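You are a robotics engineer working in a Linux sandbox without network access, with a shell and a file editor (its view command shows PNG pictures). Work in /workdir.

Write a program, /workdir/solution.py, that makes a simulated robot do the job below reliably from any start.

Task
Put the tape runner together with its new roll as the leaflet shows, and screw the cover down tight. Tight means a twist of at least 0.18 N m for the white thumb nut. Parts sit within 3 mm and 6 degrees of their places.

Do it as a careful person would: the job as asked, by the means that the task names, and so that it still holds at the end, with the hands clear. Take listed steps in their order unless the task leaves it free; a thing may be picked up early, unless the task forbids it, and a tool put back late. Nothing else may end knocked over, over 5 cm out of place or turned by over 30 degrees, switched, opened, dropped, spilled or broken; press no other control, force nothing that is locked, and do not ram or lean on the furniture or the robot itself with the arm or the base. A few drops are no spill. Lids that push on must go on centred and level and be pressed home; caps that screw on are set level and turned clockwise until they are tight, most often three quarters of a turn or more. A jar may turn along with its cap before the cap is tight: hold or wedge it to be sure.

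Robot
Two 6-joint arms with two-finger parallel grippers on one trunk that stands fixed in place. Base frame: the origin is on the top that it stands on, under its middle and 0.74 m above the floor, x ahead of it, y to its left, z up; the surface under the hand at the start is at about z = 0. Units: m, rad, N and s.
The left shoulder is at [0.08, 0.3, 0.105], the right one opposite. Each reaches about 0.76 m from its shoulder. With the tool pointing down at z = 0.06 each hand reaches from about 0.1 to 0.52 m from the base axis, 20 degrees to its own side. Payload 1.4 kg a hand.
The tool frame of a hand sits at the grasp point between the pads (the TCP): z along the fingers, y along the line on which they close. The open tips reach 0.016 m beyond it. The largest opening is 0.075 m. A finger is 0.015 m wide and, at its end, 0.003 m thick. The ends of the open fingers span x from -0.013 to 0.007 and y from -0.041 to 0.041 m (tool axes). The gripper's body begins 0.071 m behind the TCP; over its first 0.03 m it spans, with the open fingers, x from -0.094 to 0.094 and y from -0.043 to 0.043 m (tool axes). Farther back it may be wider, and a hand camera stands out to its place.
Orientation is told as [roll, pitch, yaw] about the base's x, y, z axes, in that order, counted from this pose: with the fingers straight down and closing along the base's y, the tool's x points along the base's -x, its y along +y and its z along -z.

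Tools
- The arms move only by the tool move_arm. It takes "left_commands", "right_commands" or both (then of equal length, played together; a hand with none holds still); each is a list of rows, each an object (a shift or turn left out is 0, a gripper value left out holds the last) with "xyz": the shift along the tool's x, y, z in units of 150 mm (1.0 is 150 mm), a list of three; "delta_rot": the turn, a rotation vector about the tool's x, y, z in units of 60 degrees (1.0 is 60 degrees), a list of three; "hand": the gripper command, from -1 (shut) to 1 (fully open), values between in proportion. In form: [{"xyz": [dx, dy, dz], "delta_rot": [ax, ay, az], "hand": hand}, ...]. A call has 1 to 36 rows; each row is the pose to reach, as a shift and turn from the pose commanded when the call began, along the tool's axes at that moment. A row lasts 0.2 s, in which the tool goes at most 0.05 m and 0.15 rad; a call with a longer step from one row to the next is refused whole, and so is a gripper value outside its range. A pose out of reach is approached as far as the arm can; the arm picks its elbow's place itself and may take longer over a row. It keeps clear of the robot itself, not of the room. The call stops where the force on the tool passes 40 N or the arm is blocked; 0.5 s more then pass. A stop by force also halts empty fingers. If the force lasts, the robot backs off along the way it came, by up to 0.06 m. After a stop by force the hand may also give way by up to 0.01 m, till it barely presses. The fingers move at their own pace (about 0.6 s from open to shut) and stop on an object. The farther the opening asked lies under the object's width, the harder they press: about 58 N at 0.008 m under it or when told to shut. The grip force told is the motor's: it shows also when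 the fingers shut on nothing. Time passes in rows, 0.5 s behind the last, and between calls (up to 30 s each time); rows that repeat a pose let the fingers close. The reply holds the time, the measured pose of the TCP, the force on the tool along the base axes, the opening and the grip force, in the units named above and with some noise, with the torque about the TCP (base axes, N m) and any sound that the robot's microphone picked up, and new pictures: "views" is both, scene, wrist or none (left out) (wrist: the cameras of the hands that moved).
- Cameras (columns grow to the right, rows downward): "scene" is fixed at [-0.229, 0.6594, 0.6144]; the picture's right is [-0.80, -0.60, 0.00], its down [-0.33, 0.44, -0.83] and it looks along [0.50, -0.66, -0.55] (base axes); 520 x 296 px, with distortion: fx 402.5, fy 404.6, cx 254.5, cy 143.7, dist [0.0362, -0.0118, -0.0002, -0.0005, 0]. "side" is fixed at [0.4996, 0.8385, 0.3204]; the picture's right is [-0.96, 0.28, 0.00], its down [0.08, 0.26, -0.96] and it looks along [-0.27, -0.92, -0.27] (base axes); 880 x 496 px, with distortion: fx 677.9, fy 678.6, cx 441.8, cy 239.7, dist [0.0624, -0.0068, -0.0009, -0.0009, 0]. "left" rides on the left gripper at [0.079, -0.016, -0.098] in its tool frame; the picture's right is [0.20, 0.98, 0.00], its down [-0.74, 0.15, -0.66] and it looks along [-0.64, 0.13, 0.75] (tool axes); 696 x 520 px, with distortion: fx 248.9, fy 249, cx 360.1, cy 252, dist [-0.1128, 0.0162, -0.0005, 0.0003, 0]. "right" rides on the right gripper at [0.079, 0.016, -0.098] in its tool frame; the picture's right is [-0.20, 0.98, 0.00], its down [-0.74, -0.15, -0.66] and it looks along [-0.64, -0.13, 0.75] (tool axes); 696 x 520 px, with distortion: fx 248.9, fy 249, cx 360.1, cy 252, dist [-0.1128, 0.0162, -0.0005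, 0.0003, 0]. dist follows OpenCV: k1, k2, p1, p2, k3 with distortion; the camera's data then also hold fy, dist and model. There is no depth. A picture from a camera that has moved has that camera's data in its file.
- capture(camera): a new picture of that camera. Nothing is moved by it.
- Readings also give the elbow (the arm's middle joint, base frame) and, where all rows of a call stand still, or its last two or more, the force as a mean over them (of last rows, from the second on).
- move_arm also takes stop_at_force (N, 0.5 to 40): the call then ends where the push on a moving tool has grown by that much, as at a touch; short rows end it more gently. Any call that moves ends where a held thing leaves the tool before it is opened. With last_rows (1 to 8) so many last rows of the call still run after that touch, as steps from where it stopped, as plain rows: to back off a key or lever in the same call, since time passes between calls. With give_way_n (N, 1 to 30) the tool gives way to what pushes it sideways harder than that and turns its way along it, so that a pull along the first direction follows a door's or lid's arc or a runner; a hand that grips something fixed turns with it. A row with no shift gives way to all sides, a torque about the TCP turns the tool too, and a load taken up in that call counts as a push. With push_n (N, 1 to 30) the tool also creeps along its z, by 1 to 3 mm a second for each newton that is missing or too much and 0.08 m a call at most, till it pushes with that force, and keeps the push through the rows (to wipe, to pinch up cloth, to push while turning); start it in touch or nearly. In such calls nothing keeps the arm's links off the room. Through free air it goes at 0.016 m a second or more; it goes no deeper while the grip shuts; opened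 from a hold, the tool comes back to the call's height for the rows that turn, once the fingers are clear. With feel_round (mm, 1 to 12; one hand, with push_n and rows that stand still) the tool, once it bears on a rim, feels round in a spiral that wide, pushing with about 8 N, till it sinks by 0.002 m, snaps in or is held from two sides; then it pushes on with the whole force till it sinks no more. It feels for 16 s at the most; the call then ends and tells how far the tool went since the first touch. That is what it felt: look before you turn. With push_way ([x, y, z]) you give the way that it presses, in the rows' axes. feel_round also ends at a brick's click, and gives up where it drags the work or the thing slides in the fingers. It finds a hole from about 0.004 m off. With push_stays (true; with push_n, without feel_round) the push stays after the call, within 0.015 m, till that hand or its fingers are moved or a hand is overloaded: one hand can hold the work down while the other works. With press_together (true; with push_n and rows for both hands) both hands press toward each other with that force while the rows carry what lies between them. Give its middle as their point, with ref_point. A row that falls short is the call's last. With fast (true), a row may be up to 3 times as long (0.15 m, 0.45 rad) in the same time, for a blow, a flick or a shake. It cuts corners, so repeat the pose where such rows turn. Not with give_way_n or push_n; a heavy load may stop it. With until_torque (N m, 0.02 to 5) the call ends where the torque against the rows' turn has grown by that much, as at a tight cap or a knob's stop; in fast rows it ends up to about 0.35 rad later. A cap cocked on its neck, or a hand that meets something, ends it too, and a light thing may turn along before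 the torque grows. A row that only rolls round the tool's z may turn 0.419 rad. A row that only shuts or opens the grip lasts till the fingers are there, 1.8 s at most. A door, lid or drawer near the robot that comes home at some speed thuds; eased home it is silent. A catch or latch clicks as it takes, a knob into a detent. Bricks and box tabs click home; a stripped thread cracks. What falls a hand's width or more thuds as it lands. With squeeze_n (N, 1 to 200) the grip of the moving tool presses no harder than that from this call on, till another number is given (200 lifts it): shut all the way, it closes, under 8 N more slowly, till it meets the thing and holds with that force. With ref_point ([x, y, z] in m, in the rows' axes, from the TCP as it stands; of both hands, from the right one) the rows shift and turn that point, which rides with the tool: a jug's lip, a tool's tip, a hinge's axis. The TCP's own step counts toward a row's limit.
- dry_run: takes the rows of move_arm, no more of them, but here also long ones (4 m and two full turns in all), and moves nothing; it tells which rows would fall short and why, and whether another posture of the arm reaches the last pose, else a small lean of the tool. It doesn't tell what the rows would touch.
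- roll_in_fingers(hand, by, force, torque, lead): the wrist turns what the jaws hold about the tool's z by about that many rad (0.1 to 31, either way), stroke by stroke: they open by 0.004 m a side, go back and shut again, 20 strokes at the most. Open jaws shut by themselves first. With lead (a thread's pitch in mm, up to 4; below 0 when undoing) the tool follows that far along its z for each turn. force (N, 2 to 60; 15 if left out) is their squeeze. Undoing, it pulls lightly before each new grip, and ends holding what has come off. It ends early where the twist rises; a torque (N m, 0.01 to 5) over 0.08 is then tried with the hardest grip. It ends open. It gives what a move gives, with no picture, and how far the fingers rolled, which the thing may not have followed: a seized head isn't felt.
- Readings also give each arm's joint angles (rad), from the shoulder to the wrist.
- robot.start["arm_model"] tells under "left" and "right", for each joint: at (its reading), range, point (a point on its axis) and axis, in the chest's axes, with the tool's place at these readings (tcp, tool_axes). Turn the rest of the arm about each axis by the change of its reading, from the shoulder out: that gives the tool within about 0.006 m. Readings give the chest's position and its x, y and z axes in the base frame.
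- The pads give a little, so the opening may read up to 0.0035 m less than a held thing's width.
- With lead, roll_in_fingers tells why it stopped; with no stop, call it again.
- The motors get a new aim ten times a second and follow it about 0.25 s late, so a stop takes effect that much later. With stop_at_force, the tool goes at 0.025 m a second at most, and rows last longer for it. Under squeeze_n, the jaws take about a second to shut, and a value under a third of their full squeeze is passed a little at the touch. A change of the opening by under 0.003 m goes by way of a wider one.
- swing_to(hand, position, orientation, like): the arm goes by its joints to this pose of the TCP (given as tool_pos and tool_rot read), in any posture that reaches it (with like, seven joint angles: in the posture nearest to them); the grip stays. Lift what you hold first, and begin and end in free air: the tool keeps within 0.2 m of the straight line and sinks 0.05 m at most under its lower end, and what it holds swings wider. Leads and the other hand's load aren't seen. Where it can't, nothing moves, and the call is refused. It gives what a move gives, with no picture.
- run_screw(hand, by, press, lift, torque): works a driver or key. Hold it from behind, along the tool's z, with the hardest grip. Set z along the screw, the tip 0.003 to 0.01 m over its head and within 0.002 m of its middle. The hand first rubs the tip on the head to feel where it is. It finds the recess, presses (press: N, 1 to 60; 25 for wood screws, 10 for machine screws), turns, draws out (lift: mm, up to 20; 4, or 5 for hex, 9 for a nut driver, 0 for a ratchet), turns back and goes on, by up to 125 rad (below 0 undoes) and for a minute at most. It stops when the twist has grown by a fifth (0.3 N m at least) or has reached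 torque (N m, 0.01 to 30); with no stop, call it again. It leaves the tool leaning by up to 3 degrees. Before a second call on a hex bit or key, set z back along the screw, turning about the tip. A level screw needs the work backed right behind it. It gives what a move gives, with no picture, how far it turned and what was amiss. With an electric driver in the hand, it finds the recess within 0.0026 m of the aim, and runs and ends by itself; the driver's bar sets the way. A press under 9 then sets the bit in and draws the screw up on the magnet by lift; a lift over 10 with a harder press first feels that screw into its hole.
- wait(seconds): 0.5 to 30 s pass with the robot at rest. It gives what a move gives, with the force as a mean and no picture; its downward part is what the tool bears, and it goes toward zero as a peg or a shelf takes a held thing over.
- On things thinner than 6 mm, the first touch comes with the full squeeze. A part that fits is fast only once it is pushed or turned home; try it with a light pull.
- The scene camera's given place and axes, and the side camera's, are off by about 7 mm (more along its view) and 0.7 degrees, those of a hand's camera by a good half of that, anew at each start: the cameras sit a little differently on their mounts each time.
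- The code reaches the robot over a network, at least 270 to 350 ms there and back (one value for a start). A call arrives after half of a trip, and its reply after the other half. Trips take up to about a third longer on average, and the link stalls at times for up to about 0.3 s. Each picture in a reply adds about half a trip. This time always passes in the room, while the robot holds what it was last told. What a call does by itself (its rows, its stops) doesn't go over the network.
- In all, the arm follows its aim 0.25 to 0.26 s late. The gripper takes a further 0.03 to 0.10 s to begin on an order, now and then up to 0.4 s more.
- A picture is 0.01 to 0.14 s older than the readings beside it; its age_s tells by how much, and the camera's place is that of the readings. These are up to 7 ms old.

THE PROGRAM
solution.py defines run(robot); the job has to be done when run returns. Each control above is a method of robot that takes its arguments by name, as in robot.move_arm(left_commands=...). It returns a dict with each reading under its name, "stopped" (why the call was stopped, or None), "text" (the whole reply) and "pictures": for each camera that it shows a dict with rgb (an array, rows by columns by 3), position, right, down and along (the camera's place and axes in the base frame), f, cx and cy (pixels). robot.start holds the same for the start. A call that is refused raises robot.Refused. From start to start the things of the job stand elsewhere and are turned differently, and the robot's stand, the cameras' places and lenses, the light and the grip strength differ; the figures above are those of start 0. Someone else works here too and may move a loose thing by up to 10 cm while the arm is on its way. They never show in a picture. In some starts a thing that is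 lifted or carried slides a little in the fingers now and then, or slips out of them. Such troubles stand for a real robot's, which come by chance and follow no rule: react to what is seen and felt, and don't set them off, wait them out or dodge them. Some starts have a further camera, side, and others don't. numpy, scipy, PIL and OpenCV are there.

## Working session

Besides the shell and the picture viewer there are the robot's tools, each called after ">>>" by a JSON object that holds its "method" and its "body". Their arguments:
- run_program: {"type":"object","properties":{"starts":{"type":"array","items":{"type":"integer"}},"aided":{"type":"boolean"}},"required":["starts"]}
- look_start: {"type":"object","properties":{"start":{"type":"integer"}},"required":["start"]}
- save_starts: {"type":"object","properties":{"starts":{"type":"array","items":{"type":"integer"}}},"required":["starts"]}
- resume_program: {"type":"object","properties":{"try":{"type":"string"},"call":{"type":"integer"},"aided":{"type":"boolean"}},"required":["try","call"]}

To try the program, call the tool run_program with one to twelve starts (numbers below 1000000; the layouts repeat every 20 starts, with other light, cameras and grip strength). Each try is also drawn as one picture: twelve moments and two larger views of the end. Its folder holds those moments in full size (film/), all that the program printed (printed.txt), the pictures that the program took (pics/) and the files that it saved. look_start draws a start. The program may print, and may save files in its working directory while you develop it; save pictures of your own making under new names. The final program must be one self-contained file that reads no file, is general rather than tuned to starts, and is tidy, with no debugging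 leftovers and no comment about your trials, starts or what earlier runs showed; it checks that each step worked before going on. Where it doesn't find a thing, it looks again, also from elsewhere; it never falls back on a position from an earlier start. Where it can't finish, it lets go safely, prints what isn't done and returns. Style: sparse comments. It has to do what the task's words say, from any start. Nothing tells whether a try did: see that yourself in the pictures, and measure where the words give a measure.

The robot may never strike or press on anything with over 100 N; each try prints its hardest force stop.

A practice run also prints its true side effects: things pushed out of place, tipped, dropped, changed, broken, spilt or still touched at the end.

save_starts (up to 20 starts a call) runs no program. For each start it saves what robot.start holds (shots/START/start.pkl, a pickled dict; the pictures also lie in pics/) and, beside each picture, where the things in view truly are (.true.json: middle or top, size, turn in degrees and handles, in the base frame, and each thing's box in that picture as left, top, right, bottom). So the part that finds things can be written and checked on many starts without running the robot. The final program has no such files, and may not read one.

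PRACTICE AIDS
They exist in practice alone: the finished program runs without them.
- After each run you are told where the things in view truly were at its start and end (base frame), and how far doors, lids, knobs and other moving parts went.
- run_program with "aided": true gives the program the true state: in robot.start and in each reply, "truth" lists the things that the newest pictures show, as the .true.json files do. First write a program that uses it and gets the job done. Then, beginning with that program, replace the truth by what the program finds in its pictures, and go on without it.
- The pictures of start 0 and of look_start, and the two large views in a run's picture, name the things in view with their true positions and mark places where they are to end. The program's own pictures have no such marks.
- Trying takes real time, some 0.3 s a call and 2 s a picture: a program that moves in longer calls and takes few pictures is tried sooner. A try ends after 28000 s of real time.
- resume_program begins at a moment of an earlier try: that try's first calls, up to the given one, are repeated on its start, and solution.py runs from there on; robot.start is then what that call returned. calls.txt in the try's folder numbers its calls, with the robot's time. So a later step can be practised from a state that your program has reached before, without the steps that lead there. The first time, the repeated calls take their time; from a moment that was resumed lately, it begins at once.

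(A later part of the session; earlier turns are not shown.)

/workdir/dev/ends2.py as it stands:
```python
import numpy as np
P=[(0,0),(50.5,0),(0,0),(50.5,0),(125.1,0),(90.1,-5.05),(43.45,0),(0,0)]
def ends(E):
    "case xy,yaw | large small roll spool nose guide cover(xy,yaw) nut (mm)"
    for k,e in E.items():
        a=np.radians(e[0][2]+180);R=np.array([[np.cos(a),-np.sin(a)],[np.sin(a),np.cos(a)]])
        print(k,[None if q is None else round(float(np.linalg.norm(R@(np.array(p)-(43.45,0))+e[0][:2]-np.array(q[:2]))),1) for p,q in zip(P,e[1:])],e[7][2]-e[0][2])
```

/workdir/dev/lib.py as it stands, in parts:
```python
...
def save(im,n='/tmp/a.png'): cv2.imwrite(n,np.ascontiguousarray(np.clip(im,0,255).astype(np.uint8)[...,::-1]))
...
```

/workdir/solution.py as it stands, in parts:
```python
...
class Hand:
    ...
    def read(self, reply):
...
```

View /tmp/a.png

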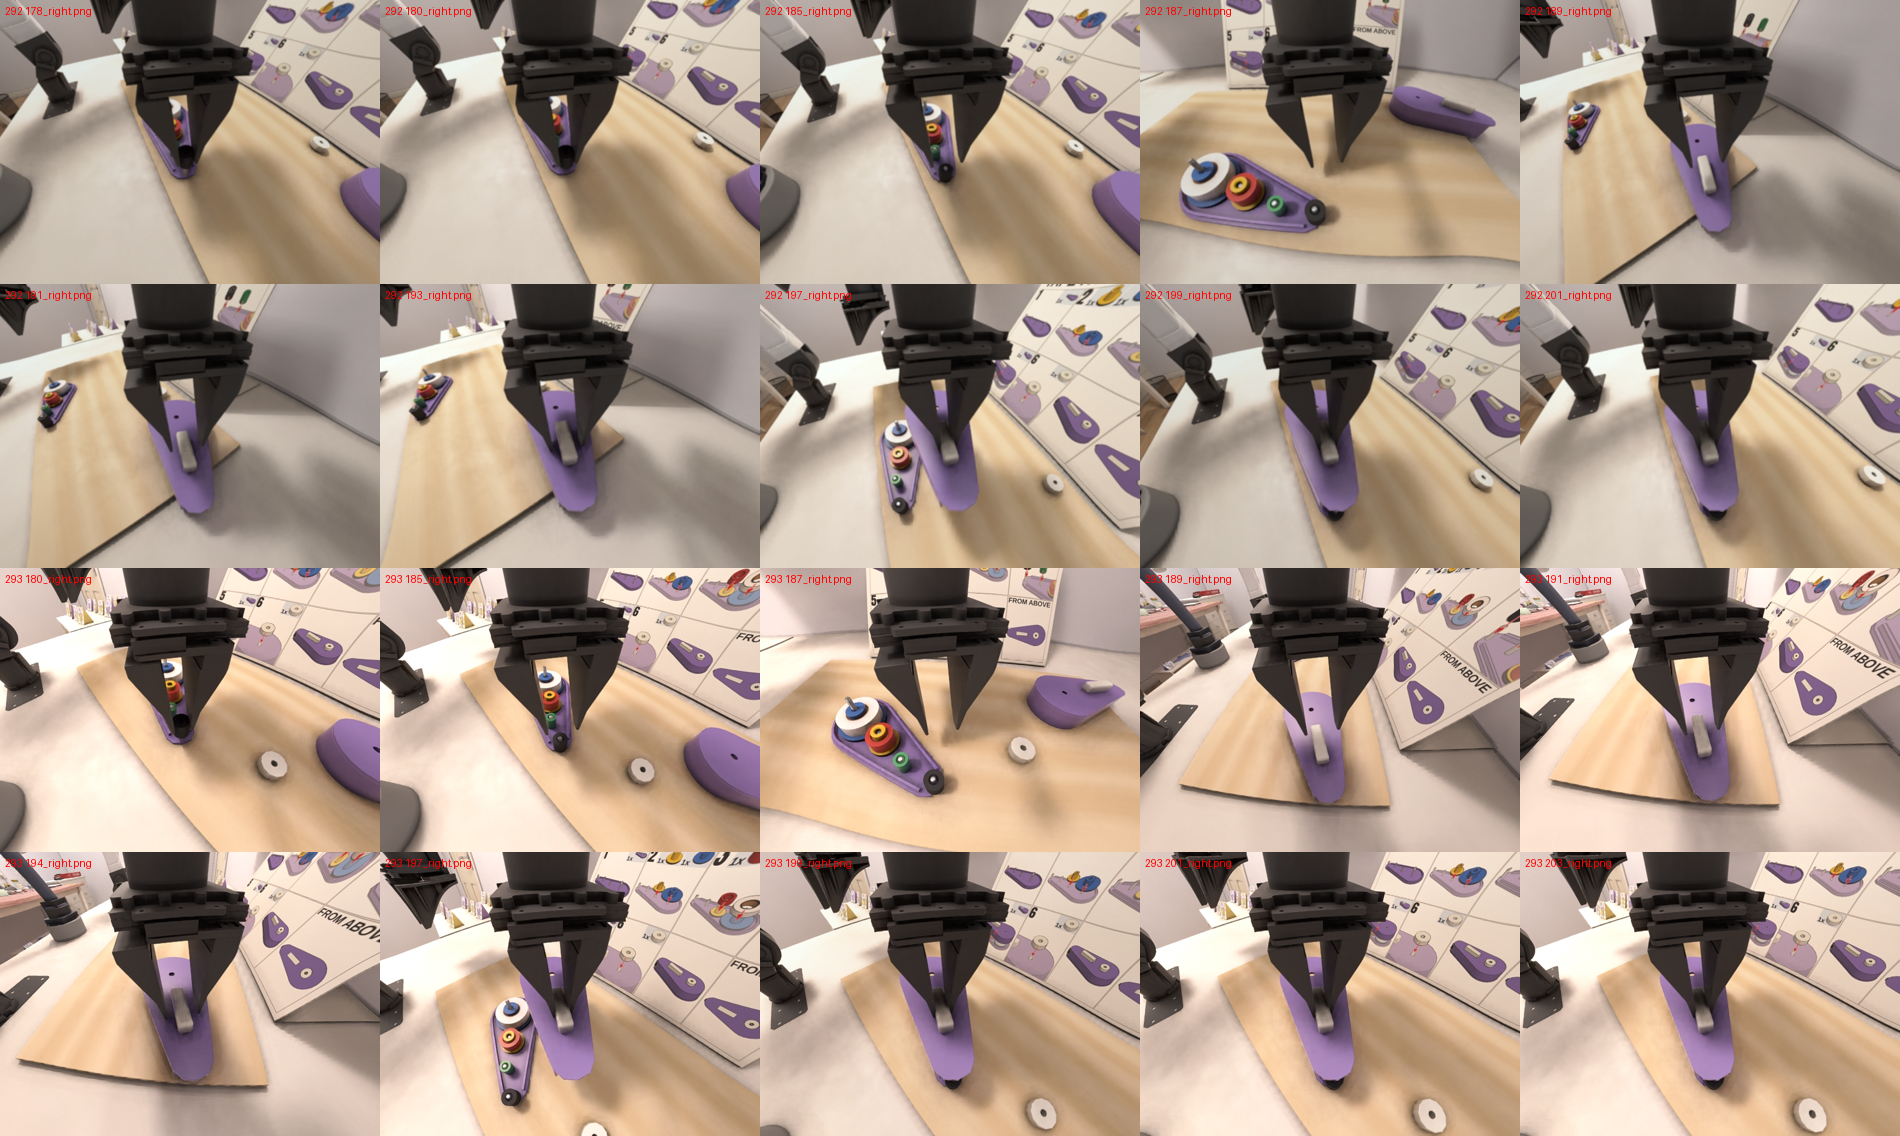

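>>> {"method": "run_program", "body": {"starts": [283,284,285,287,288,289,290,291,296,297,298,299]}}

```text
start 283: the program ran to its end; ended at 668 s after 354 calls; force stops 0; side effects: none; picture: runs/051_start283/film.png
truly, at the start (base frame, m): tape runner case middle [0.217, 0.188, 0.033], turned -1.0 degrees; large drive wheel middle [0.471, 0.277, 0.021], turned -107.0 degrees; small drive wheel middle [0.327, 0.079, 0.021], turned -60.0 degrees; new tape roll middle [0.339, 0.436, 0.016], turned 28.0 degrees; red winding spool middle [0.41, 0.113, 0.016], turned 86.0 degrees; black nose roller middle [0.271, -0.071, 0.018], turned 19.0 degrees; green guide roller middle [0.45, 0.146, 0.018], turned -44.0 degrees; tape runner cover middle [0.373, -0.061, 0.031], turned -86.0 degrees; white thumb nut middle [0.286, -0.193, 0.007], turned 51.0 degrees; runner project board middle [0.363, 0.214, 0.004], turned -90.0 degrees; leaflet middle [0.633, 0.186, 0.133], turned -93.0 degrees
truly, at the end (base frame, m): tape runner case middle [0.265, 0.046, 0.033], turned -81.0 degrees; large drive wheel middle [0.272, 0.004, 0.026], turned -158.0 degrees; small drive wheel middle [0.264, 0.053, 0.026], turned -81.0 degrees; new tape roll middle [0.272, 0.003, 0.026], turned -53.0 degrees; red winding spool middle [0.264, 0.052, 0.026], turned 47.0 degrees; black nose roller middle [0.253, 0.126, 0.023], turned 26.0 degrees; green guide roller middle [0.263, 0.093, 0.023], turned -154.0 degrees; tape runner cover middle [0.266, 0.045, 0.035], turned -82.0 degrees; white thumb nut middle [0.272, 0.003, 0.051], turned 53.0 degrees; runner project board middle [0.363, 0.214, 0.004], turned -90.0 degrees; leaflet middle [0.633, 0.186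, 0.133], turned -93.0 degrees
Setback: the spool is no longer where it was.
The thumb nut takes 0.36 N m more than in running down.
The tape runner is put together and its cover is screwed down tight.

start 284: the program ran to its end; ended at 669 s after 337 calls; force stops 0; side effects: none; picture: runs/051_start284/film.png
truly, at the start (base frame, m): tape runner case middle [0.266, 0.128, 0.033], turned -76.0 degrees; large drive wheel middle [0.28, 0.339, 0.021], turned -73.0 degrees; small drive wheel middle [0.243, 0.266, 0.021], turned 88.0 degrees; new tape roll middle [0.251, 0.445, 0.013], turned -77.0 degrees; red winding spool middle [0.372, 0.485, 0.008], turned 48.0 degrees; black nose roller middle [0.2, -0.034, 0.009], turned -100.0 degrees; green guide roller middle [0.429, 0.138, 0.018], turned -77.0 degrees; tape runner cover middle [0.446, 0.018, 0.031], turned -91.0 degrees; white thumb nut middle [0.22, 0.0, 0.012], turned -124.0 degrees; runner project board middle [0.372, 0.13, 0.004], turned -91.0 degrees; leaflet middle [0.639, 0.172, 0.133], turned -92.0 degrees
truly, at the end (base frame, m): tape runner case middle [0.261, 0.131, 0.033], turned -78.0 degrees; large drive wheel middle [0.27, 0.088, 0.026], turned -151.0 degrees; small drive wheel middle [0.259, 0.137, 0.026], turned 40.0 degrees; new tape roll middle [0.27, 0.087, 0.026], turned 144.0 degrees; red winding spool middle [0.259, 0.137, 0.026], turned -45.0 degrees; black nose roller middle [0.245, 0.21, 0.023], turned -106.0 degrees; green guide roller middle [0.257, 0.177, 0.023], turned -33.0 degrees; tape runner cover middle [0.261, 0.131, 0.035], turned -79.0 degrees; white thumb nut middle [0.27, 0.088, 0.051], turned 64.0 degrees; runner project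 board middle [0.371, 0.13, 0.004], turned -91.0 degrees; leaflet middle [0.639, 0.172, 0.133], turned -92.0 degrees
The thumb nut takes 0.35 N m more than in running down.
The tape runner is put together and its cover is screwed down tight.

start 285: the program ran to its end; ended at 685 s after 350 calls; force stops 0; side effects: none; picture: runs/051_start285/film.png
truly, at the start (base frame, m): tape runner case middle [0.207, 0.072, 0.033], turned -6.0 degrees; large drive wheel middle [0.209, 0.26, 0.021], turned 115.0 degrees; small drive wheel middle [0.423, 0.232, 0.021], turned -145.0 degrees; new tape roll middle [0.281, 0.41, 0.008], turned -27.0 degrees; red winding spool middle [0.395, 0.112, 0.016], turned -145.0 degrees; black nose roller middle [0.174, -0.205, 0.018], turned -169.0 degrees; green guide roller middle [0.362, -0.236, 0.018], turned 76.0 degrees; tape runner cover middle [0.378, -0.075, 0.031], turned -74.0 degrees; white thumb nut middle [0.252, -0.097, 0.015], turned 80.0 degrees; runner project board middle [0.321, 0.019, 0.004], turned -91.0 degrees; leaflet middle [0.585, 0.04, 0.133], turned -90.0 degrees
truly, at the end (base frame, m): tape runner case middle [0.239, 0.01, 0.033], turned -90.0 degrees; large drive wheel middle [0.24, -0.034, 0.026], turned -19.0 degrees; small drive wheel middle [0.239, 0.017, 0.026], turned 155.0 degrees; new tape roll middle [0.24, -0.034, 0.026], turned -146.0 degrees; red winding spool middle [0.24, 0.017, 0.026], turned 171.0 degrees; green guide roller middle [0.245, 0.056, 0.023], turned 120.0 degrees; tape runner cover middle [0.24, 0.009, 0.035], turned -90.0 degrees; white thumb nut middle [0.239, -0.034, 0.051], turned -4.0 degrees; runner project board middle [0.321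, 0.019, 0.004], turned -91.0 degrees
The thumb nut takes 0.40 N m more than in running down.
The tape runner is put together and its cover is screwed down tight.

start 287: the program ran to its end; ended at 729 s after 365 calls; force stops 0; side effects: none; picture: runs/051_start287/film.png
truly, at the start (base frame, m): tape runner case middle [0.282, 0.084, 0.033], turned 12.0 degrees; large drive wheel middle [0.402, 0.34, 0.017], turned -138.0 degrees; small drive wheel middle [0.22, 0.261, 0.017], turned -107.0 degrees; new tape roll middle [0.336, 0.232, 0.016], turned 131.0 degrees; red winding spool middle [0.251, 0.326, 0.012], turned -39.0 degrees; black nose roller middle [0.153, -0.316, 0.01], turned 166.0 degrees; green guide roller middle [0.366, -0.106, 0.018], turned -23.0 degrees; tape runner cover middle [0.466, -0.066, 0.031], turned 83.0 degrees; white thumb nut middle [0.251, -0.235, 0.015], turned -71.0 degrees; runner project board middle [0.37, 0.014, 0.004], turned -91.0 degrees; leaflet middle [0.635, -0.01, 0.133], turned -90.0 degrees
truly, at the end (base frame, m): tape runner case middle [0.269, 0.024, 0.033], turned 69.0 degrees; large drive wheel middle [0.285, 0.064, 0.026], turned 67.0 degrees; small drive wheel middle [0.267, 0.017, 0.026], turned 126.0 degrees; new tape roll middle [0.285, 0.063, 0.026], turned 67.0 degrees; red winding spool middle [0.267, 0.016, 0.026], turned 147.0 degrees; black nose roller middle [0.24, -0.052, 0.023], turned -169.0 degrees; green guide roller middle [0.248, -0.018, 0.023], turned -14.0 degrees; tape runner cover middle [0.269, 0.023, 0.035], turned 69.0 degrees; white thumb nut middle [0.285, 0.064, 0.051], turned -55.0 degrees; runner project board middle [0.369, 0.014, 0.004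], turned -91.0 degrees
The thumb nut takes 0.42 N m more than in running down.
The tape runner is put together and its cover is screwed down tight.

start 288: the program ran to its end; ended at 712 s after 374 calls; force stops 0; side effects: none; picture: runs/051_start288/film.png
truly, at the start (base frame, m): tape runner case middle [0.212, -0.008, 0.032], turned 18.0 degrees; large drive wheel middle [0.399, 0.293, 0.02], turned 60.0 degrees; small drive wheel middle [0.412, -0.041, 0.021], turned 178.0 degrees; new tape roll middle [0.357, 0.161, 0.016], turned -16.0 degrees; red winding spool middle [0.229, 0.178, 0.016], turned -121.0 degrees; black nose roller middle [0.47, 0.054, 0.018], turned 67.0 degrees; green guide roller middle [0.429, -0.116, 0.018], turned -132.0 degrees; tape runner cover middle [0.359, -0.35, 0.028], turned -142.0 degrees; white thumb nut middle [0.182, -0.142, 0.007], turned 5.0 degrees; runner project board middle [0.37, -0.01, 0.004], turned -90.0 degrees; leaflet middle [0.636, -0.018, 0.133], turned -91.0 degrees
truly, at the end (base frame, m): tape runner case middle [0.271, -0.023, 0.033], turned -84.0 degrees; large drive wheel middle [0.275, -0.067, 0.026], turned -54.0 degrees; small drive wheel middle [0.27, -0.017, 0.026], turned 180.0 degrees; new tape roll middle [0.276, -0.068, 0.026], turned -54.0 degrees; red winding spool middle [0.27, -0.017, 0.026], turned 170.0 degrees; black nose roller middle [0.263, 0.057, 0.023], turned 29.0 degrees; green guide roller middle [0.271, 0.023, 0.023], turned -93.0 degrees; tape runner cover middle [0.271, -0.024, 0.035], turned -84.0 degrees; white thumb nut middle [0.275, -0.067, 0.051], turned 9.0 degrees; runner project board middle [0.37, -0.01, 0.004], turned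 -90.0 degrees
The thumb nut takes 0.35 N m more than in running down.
The tape runner is put together and its cover is screwed down tight.

start 289: the program ran to its end; ended at 739 s after 367 calls; force stops 0; side effects: none; picture: runs/051_start289/film.png
truly, at the start (base frame, m): tape runner case middle [0.225, 0.055, 0.033], turned 15.0 degrees; large drive wheel middle [0.434, 0.206, 0.021], turned 4.0 degrees; small drive wheel middle [0.357, 0.191, 0.021], turned 5.0 degrees; new tape roll middle [0.242, 0.289, 0.016], turned 24.0 degrees; red winding spool middle [0.33, 0.245, 0.016], turned -132.0 degrees; black nose roller middle [0.271, 0.172, 0.018], turned 39.0 degrees; green guide roller middle [0.427, -0.113, 0.018], turned -13.0 degrees; tape runner cover middle [0.439, 0.014, 0.031], turned 75.0 degrees; white thumb nut middle [0.223, -0.218, 0.012], turned 7.0 degrees; runner project board middle [0.363, 0.088, 0.004], turned -88.0 degrees; leaflet middle [0.632, 0.108, 0.133], turned -90.0 degrees
truly, at the end (base frame, m): tape runner case middle [0.263, 0.018, 0.033], turned 37.0 degrees; large drive wheel middle [0.298, 0.044, 0.026], turned -50.0 degrees; small drive wheel middle [0.258, 0.015, 0.026], turned -48.0 degrees; new tape roll middle [0.298, 0.044, 0.026], turned -89.0 degrees; red winding spool middle [0.258, 0.015, 0.026], turned 145.0 degrees; black nose roller middle [0.199, -0.031, 0.023], turned 46.0 degrees; green guide roller middle [0.223, -0.005, 0.023], turned -6.0 degrees; tape runner cover middle [0.263, 0.019, 0.035], turned 37.0 degrees; white thumb nut middle [0.298, 0.044, 0.051], turned -135.0 degrees; runner project board middle [0.363, 0.089, 0.004], turned -88.0 degrees
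The thumb nut takes 0.35 N m more than in running down.
The tape runner is put together and its cover is screwed down tight.

start 290: the program ran to its end; ended at 690 s after 364 calls; force stops 0; side effects: none; picture: runs/051_start290/film.png
truly, at the start (base frame, m): tape runner case middle [0.236, 0.106, 0.033], turned -110.0 degrees; large drive wheel middle [0.36, 0.194, 0.021], turned -94.0 degrees; small drive wheel middle [0.247, 0.305, 0.021], turned 7.0 degrees; new tape roll middle [0.421, 0.317, 0.016], turned 166.0 degrees; red winding spool middle [0.462, 0.19, 0.016], turned -79.0 degrees; black nose roller middle [0.3, -0.208, 0.018], turned -72.0 degrees; green guide roller middle [0.474, -0.256, 0.01], turned 103.0 degrees; tape runner cover middle [0.419, -0.082, 0.031], turned 171.0 degrees; white thumb nut middle [0.269, -0.067, 0.015], turned -105.0 degrees; runner project board middle [0.37, 0.09, 0.004], turned -90.0 degrees; leaflet middle [0.641, 0.048, 0.133], turned -89.0 degrees
truly, at the end (base frame, m): tape runner case middle [0.306, 0.061, 0.033], turned 130.0 degrees; large drive wheel middle [0.279, 0.094, 0.026], turned -130.0 degrees; small drive wheel middle [0.31, 0.055, 0.026], turned -73.0 degrees; new tape roll middle [0.279, 0.094, 0.026], turned 131.0 degrees; red winding spool middle [0.31, 0.055, 0.026], turned -174.0 degrees; black nose roller middle [0.358, -0.002, 0.023], turned -44.0 degrees; green guide roller middle [0.332, 0.021, 0.023], turned -67.0 degrees; tape runner cover middle [0.306, 0.06, 0.035], turned 130.0 degrees; white thumb nut middle [0.278, 0.094, 0.051], turned -134.0 degrees; runner project board middle [0.37, 0.09, 0.004], turned -90.0 degrees
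The thumb nut takes 0.35 N m more than in running down.
The tape runner is put together and its cover is screwed down tight.

start 291: the program ran to its end; ended at 725 s after 371 calls; force stops 0; side effects: none; picture: runs/051_start291/film.png
truly, at the start (base frame, m): tape runner case middle [0.237, 0.167, 0.033], turned 12.0 degrees; large drive wheel middle [0.427, 0.337, 0.021], turned -82.0 degrees; small drive wheel middle [0.216, 0.413, 0.018], turned 164.0 degrees; new tape roll middle [0.43, 0.22, 0.016], turned 118.0 degrees; red winding spool middle [0.364, 0.51, 0.008], turned -15.0 degrees; black nose roller middle [0.208, -0.021, 0.009], turned -92.0 degrees; green guide roller middle [0.359, 0.264, 0.018], turned 98.0 degrees; tape runner cover middle [0.445, 0.029, 0.031], turned -90.0 degrees; white thumb nut middle [0.227, -0.082, 0.015], turned -157.0 degrees; runner project board middle [0.37, 0.14, 0.004], turned -90.0 degrees; leaflet middle [0.631, 0.165, 0.133], turned -91.0 degrees
truly, at the end (base frame, m): tape runner case middle [0.286, -0.002, 0.033], turned -63.0 degrees; large drive wheel middle [0.306, -0.041, 0.026], turned -144.0 degrees; small drive wheel middle [0.283, 0.004, 0.026], turned 102.0 degrees; new tape roll middle [0.306, -0.041, 0.026], turned 71.0 degrees; red winding spool middle [0.283, 0.004, 0.026], turned -121.0 degrees; black nose roller middle [0.248, 0.07, 0.023], turned 95.0 degrees; green guide roller middle [0.269, 0.042, 0.023], turned 52.0 degrees; tape runner cover middle [0.285, -0.002, 0.035], turned -63.0 degrees; white thumb nut middle [0.306, -0.041, 0.051], turned 169.0 degrees; runner project board middle [0.37, 0.14, 0.004], turned -90.0 degrees; leaflet middle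 [0.631, 0.165, 0.133], turned -91.0 degrees
The thumb nut takes 0.34 N m more than in running down.
The tape runner is put together and its cover is screwed down tight.

start 296: the program ran to its end; ended at 752 s after 377 calls; force stops 0; side effects: none; picture: runs/051_start296/film.png
truly, at the start (base frame, m): tape runner case middle [0.197, -0.037, 0.031], turned -12.0 degrees; large drive wheel middle [0.214, 0.279, 0.019], turned -28.0 degrees; small drive wheel middle [0.444, 0.103, 0.021], turned 36.0 degrees; new tape roll middle [0.355, 0.186, 0.016], turned 84.0 degrees; red winding spool middle [0.231, 0.089, 0.016], turned -168.0 degrees; black nose roller middle [0.241, -0.315, 0.01], turned 21.0 degrees; green guide roller middle [0.27, -0.144, 0.018], turned -91.0 degrees; tape runner cover middle [0.445, -0.071, 0.031], turned -90.0 degrees; white thumb nut middle [0.342, -0.147, 0.015], turned -118.0 degrees; runner project board middle [0.37, 0.04, 0.004], turned -90.0 degrees; leaflet middle [0.634, 0.102, 0.133], turned -91.0 degrees
truly, at the end (base frame, m): tape runner case middle [0.29, -0.033, 0.033], turned -97.0 degrees; large drive wheel middle [0.284, -0.077, 0.026], turned 115.0 degrees; small drive wheel middle [0.291, -0.027, 0.026], turned -7.0 degrees; new tape roll middle [0.283, -0.077, 0.026], turned 17.0 degrees; red winding spool middle [0.29, -0.027, 0.026], turned 11.0 degrees; black nose roller middle [0.299, 0.047, 0.023], turned 141.0 degrees; green guide roller middle [0.3, 0.012, 0.023], turned -63.0 degrees; tape runner cover middle [0.289, -0.033, 0.035], turned -97.0 degrees; white thumb nut middle [0.284, -0.077, 0.051], turned -149.0 degrees; runner project board middle [0.37,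 0.04, 0.004], turned -90.0 degrees
Setback: the left hand was stopped: stopped in row 13 (left hand): the held thing left the tool; the commanded pose is now the measured one.
The spool has slipped out.
The thumb nut takes 0.33 N m more than in running down.
The tape runner is put together and its cover is screwed down tight.

start 297: the program ran to its end; ended at 660 s after 334 calls; force stops 0; side effects: none; picture: runs/051_start297/film.png
truly, at the start (base frame, m): tape runner case middle [0.214, -0.02, 0.033], turned -37.0 degrees; large drive wheel middle [0.168, 0.149, 0.02], turned -157.0 degrees; small drive wheel middle [0.364, 0.192, 0.021], turned 79.0 degrees; new tape roll middle [0.319, 0.309, 0.008], turned -133.0 degrees; red winding spool middle [0.332, 0.128, 0.016], turned -157.0 degrees; black nose roller middle [0.234, -0.267, 0.018], turned 51.0 degrees; green guide roller middle [0.24, -0.153, 0.018], turned 61.0 degrees; tape runner cover middle [0.387, -0.197, 0.031], turned 103.0 degrees; white thumb nut middle [0.235, -0.211, 0.015], turned 11.0 degrees; leaflet middle [0.582, -0.079, 0.133], turned -89.0 degrees; runner project board middle [0.312, -0.042, 0.004], turned -91.0 degrees
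truly, at the end (base frame, m): tape runner case middle [0.221, 0.011, 0.033], turned 70.0 degrees; large drive wheel middle [0.236, 0.052, 0.026], turned 139.0 degrees; small drive wheel middle [0.219, 0.004, 0.026], turned 30.0 degrees; new tape roll middle [0.236, 0.052, 0.026], turned -137.0 degrees; red winding spool middle [0.219, 0.004, 0.026], turned 139.0 degrees; black nose roller middle [0.193, -0.066, 0.023], turned 139.0 degrees; green guide roller middle [0.201, -0.031, 0.023], turned 71.0 degrees; tape runner cover middle [0.221, 0.011, 0.035], turned 70.0 degrees; white thumb nut middle [0.236, 0.052, 0.051], turned 35.0 degrees; runner project board middle [0.312, -0.042, 0.004], turned -91.0 degrees; yellow gift box middle [0.32, 0.718, 0.035], turned -81.0 degrees; leaflet middle [0.582, -0.079, 0.133], turned -89.0 degrees
The thumb nut takes 0.33 N m more than in running down.
The tape runner is put together and its cover is screwed down tight.

start 298: the program ran to its end; ended at 679 s after 374 calls; force stops 0; side effects: none; picture: runs/051_start298/film.png
truly, at the start (base frame, m): tape runner case middle [0.33, -0.002, 0.033], turned -90.0 degrees; large drive wheel middle [0.347, 0.329, 0.013], turned -63.0 degrees; small drive wheel middle [0.248, -0.106, 0.021], turned 167.0 degrees; new tape roll middle [0.47, 0.228, 0.016], turned 159.0 degrees; red winding spool middle [0.461, 0.144, 0.016], turned -10.0 degrees; black nose roller middle [0.202, 0.028, 0.01], turned 124.0 degrees; green guide roller middle [0.226, -0.052, 0.018], turned -8.0 degrees; tape runner cover middle [0.445, -0.121, 0.031], turned -90.0 degrees; white thumb nut middle [0.426, -0.255, 0.015], turned -138.0 degrees; runner project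 board middle [0.37, -0.01, 0.004], turned -90.0 degrees; leaflet middle [0.635, -0.01, 0.133], turned -90.0 degrees
truly, at the end (base frame, m): tape runner case middle [0.324, -0.008, 0.033], turned -100.0 degrees; large drive wheel middle [0.317, -0.051, 0.026], turned -118.0 degrees; small drive wheel middle [0.326, -0.001, 0.026], turned 96.0 degrees; new tape roll middle [0.318, -0.051, 0.026], turned 103.0 degrees; red winding spool middle [0.326, -0.001, 0.026], turned -50.0 degrees; black nose roller middle [0.338, 0.072, 0.023], turned 84.0 degrees; green guide roller middle [0.338, 0.037, 0.023], turned -3.0 degrees; tape runner cover middle [0.325, -0.008, 0.035], turned -100.0 degrees; white thumb nut middle [0.317, -0.051, 0.051], turned -139.0 degrees; runner project board middle [0.37, -0.01, 0.004], turned -90.0 degrees
The thumb nut takes 0.36 N m more than in running down.
The tape runner is put together and its cover is screwed down tight.

start 299: the program ran to its end; ended at 721 s after 360 calls; force stops 0; side effects: none; picture: runs/051_start299/film.png
truly, at the start (base frame, m): tape runner case middle [0.417, 0.193, 0.033], turned 97.0 degrees; large drive wheel middle [0.458, 0.424, 0.021], turned -86.0 degrees; small drive wheel middle [0.441, 0.344, 0.021], turned -98.0 degrees; new tape roll middle [0.342, 0.521, 0.008], turned -108.0 degrees; red winding spool middle [0.352, 0.061, 0.016], turned -102.0 degrees; black nose roller middle [0.274, 0.26, 0.018], turned -9.0 degrees; green guide roller middle [0.142, 0.174, 0.01], turned -12.0 degrees; tape runner cover middle [0.401, -0.099, 0.031], turned -72.0 degrees; white thumb nut middle [0.485, 0.045, 0.015], turned -85.0 degrees; runner project board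 middle [0.37, 0.14, 0.004], turned -90.0 degrees; leaflet middle [0.633, 0.223, 0.133], turned -90.0 degrees
truly, at the end (base frame, m): tape runner case middle [0.28, -0.026, 0.033], turned -85.0 degrees; large drive wheel middle [0.284, -0.069, 0.026], turned -171.0 degrees; small drive wheel middle [0.279, -0.019, 0.026], turned -152.0 degrees; new tape roll middle [0.284, -0.07, 0.026], turned 137.0 degrees; red winding spool middle [0.279, -0.019, 0.026], turned -97.0 degrees; black nose roller middle [0.273, 0.056, 0.023], turned -77.0 degrees; green guide roller middle [0.281, 0.021, 0.023], turned -53.0 degrees; tape runner cover middle [0.28, -0.027, 0.035], turned -85.0 degrees; white thumb nut middle [0.284, -0.069, 0.051], turned 63.0 degrees; runner project board middle [0.37, 0.139, 0.004], turned -90.0 degrees; leaflet middle [0.633, 0.223, 0.133], turned -90.0 degrees
The thumb nut takes 0.37 N m more than in running down.
The tape runner is put together and its cover is screwed down tight.
```

```bash
cd /workdir
cmp solution.py /tmp/solution_050.py && cmp solution.py runs/051_start299/solution.py && echo "same file as in the last 24 tries"
python - <<'EOF'
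exec(open('dev/ends2.py').read())
ends({283:((265,46,-81),(272,4),(264,53),(272,3),(264,52),(253,126),(263,93),(266,45,-82),(272,3)),
284:((261,131,-78),(270,88),(259,137),(270,87),(259,137),(245,210),(257,177),(261,131,-79),(270,88)),
285:((239,10,-90),(240,-34),(239,17),(240,-34),(240,17),None,(245,56),(240,9,-90),(239,-34)),
287:((269,24,69),(285,64),(267,17),(285,63),(267,16),(240,-52),(248,-18),(269,23,69),(285,64)),
288:((271,-23,-84),(275,-67),(270,-17),(276,-68),(270,-17),(263,57),(271,23),(271,-24,-84),(275,-67)),
289:((263,18,37),(298,44),(258,15),(298,44),(258,15),(199,-31),(223,-5),(263,19,37),(298,44)),
290:((306,61,130),(279,94),(310,55),(279,94),(310,55),(358,-2),(332,21),(306,60,130),(278,94)),
291:((286,-2,-63),(306,-41),(283,4),(306,-41),(283,4),(248,70),(269,42),(285,-2,-63),(306,-41)),
296:((290,-33,-97),(284,-77),(291,-27),(283,-77),(290,-27),(299,47),(300,12),(289,-33,-97),(284,-77)),
297:((221,11,70),(236,52),(219,4),(236,52),(219,4),(193,-66),(201,-31),(221,11,70),(236,52)),
298:((324,-8,-100),(317,-51),(326,-1),(318,-51),(326,-1),(338,72),(338,37),(325,-8,-100),(317,-51)),
299:((280,-26,-85),(284,-69),(279,-19),(284,-70),(279,-19),(273,56),(281,21),(280,-27,-85),(284,-69))})
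EOF
echo "--- printed"; grep -h "takes" runs/05[01]_start*/printed.txt | awk '{print $5}' | sort | sed -n '1p;$p'; grep -c "screwed down tight" runs/05[01]_start*/printed.txt | grep -c ":1"; grep "Setback\|slipped\|Not done" runs/05[01]_start*/printed.txt | cut -c1-130
echo "--- tidy"; grep -n "open(\|pickle\|truth\|import os\|imwrite\|\.save(\|time\.sleep" solution.py; awk 'length>120' solution.py | wc -l; grep -n "print(" solution.py | cut -c1-140
echo "--- mock"; grep -v "\[\] \[\] 0" /tmp/m1.txt | cut -c1-160; wc -l < /tmp/m1.txt
python - <<'EOF'
import glob
from PIL import Image, ImageDraw
W,H=380,284;im=Image.new("RGB",(W*5,H*3))
al=sorted(glob.glob('runs/051_start285/pics/*_[lr]*.png'))
fs=[f for f in al if 176<=int(f.split('/')[-1][:3])<=215][:14]+al[-1:]
for i,f in enumerate(fs):
    t=Image.open(f).convert("RGB").rotate(180).resize((W,H));ImageDraw.Draw(t).text((5,5),f.split('/')[-1],fill="red");im.paste(t,((i%5)*W,(i//5)*H))
im.save("/tmp/a.png")
EOF
```

```text
same file as in the last 24 tries
283 [0.9, 0.1, 0.2, 1.0, 1.0, 0.3, 1.4, 0.2] -1
284 [0.5, 1.0, 1.5, 1.0, 1.3, 1.0, 0.0, 0.5] -1
285 [1.1, 0.0, 1.1, 1.0, None, 1.2, 1.4, 0.5] 0
287 [0.7, 0.7, 1.6, 1.5, 0.3, 0.5, 1.0, 0.7] 0
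288 [1.0, 1.0, 1.8, 1.0, 1.3, 0.9, 1.0, 1.0] 0
289 [0.3, 1.4, 0.3, 1.4, 1.2, 1.1, 1.0, 0.3] 0
290 [1.0, 0.8, 1.0, 0.8, 0.7, 1.0, 1.0, 0.3] 0
291 [0.4, 0.3, 0.4, 0.3, 1.2, 0.4, 1.0, 0.4] 0
296 [1.1, 1.0, 1.9, 1.3, 1.4, 1.0, 1.0, 1.1] 0
297 [0.2, 0.6, 0.2, 0.6, 0.3, 0.7, 0.0, 0.2] 0
298 [0.6, 0.8, 1.6, 0.8, 0.4, 0.9, 1.0, 0.6] 0
299 [0.4, 0.4, 0.7, 0.4, 0.7, 0.1, 1.0, 0.4] 0
--- printed
0.32
0.42
24
runs/050_start279/printed.txt:Setback: the spool is no longer where it was.
runs/050_start293/printed.txt:Setback: the right hand was stopped: stopped in row 8 (right hand): the held thing left the tool; th
runs/050_start293/printed.txt:The thumb nut has slipped out.
runs/050_start294/printed.txt:Setback: the nose roller is no longer where it was.
runs/051_start283/printed.txt:Setback: the spool is no longer where it was.
runs/051_start296/printed.txt:Setback: the left hand was stopped: stopped in row 13 (left hand): the held thing left the tool; the
runs/051_start296/printed.txt:The spool has slipped out.
--- tidy
0
1873:            print(f"The {thing.name} has slipped out.")
2105:                print(f"The thumb nut takes {twist_now:.2f} N m more than in running down.")
2185:            print(f"Setback: {setback}.")
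2219:        print("The tape runner is put together and its cover is screwed down tight.")
2222:        print("Not done:", ", ".join(left + ["tightening the thumb nut"]))
--- mock
108 OK 8 moves 10 stroke 21 cpu 75 [] ['the nose roller is not where it seemed.'] 3 
70
```

View /tmp/a.png

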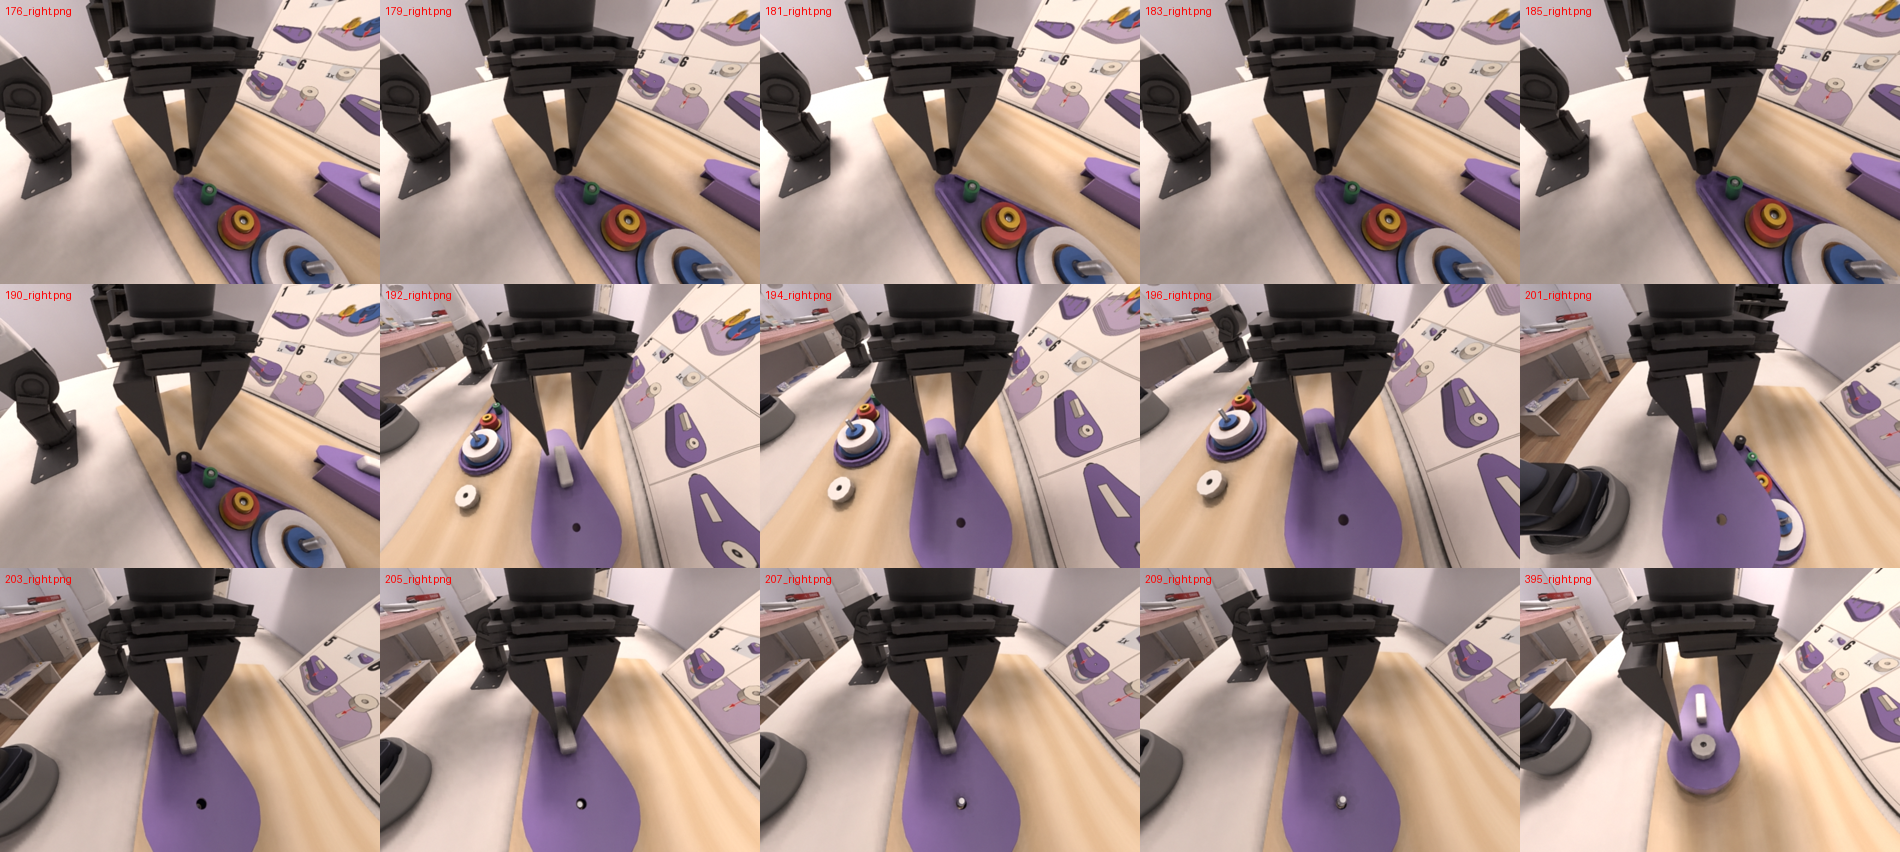

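```bash
cd /workdir && cmp solution.py /tmp/solution_050.py && echo "identical to the tested build"; python3 -c "import ast;ast.parse(open('/workdir/solution.py').read());print('parses')"; wc -l solution.py; grep -nE "open\(|pickle|imread|imwrite|np\.load|np\.save|truth" solution.py | head; ls -t /workdir | head -12
```

```text
identical to the tested build
parses
2222 solution.py
runs
dev
__pycache__
solution.py
src
shots
pics
start0
summ.py
```

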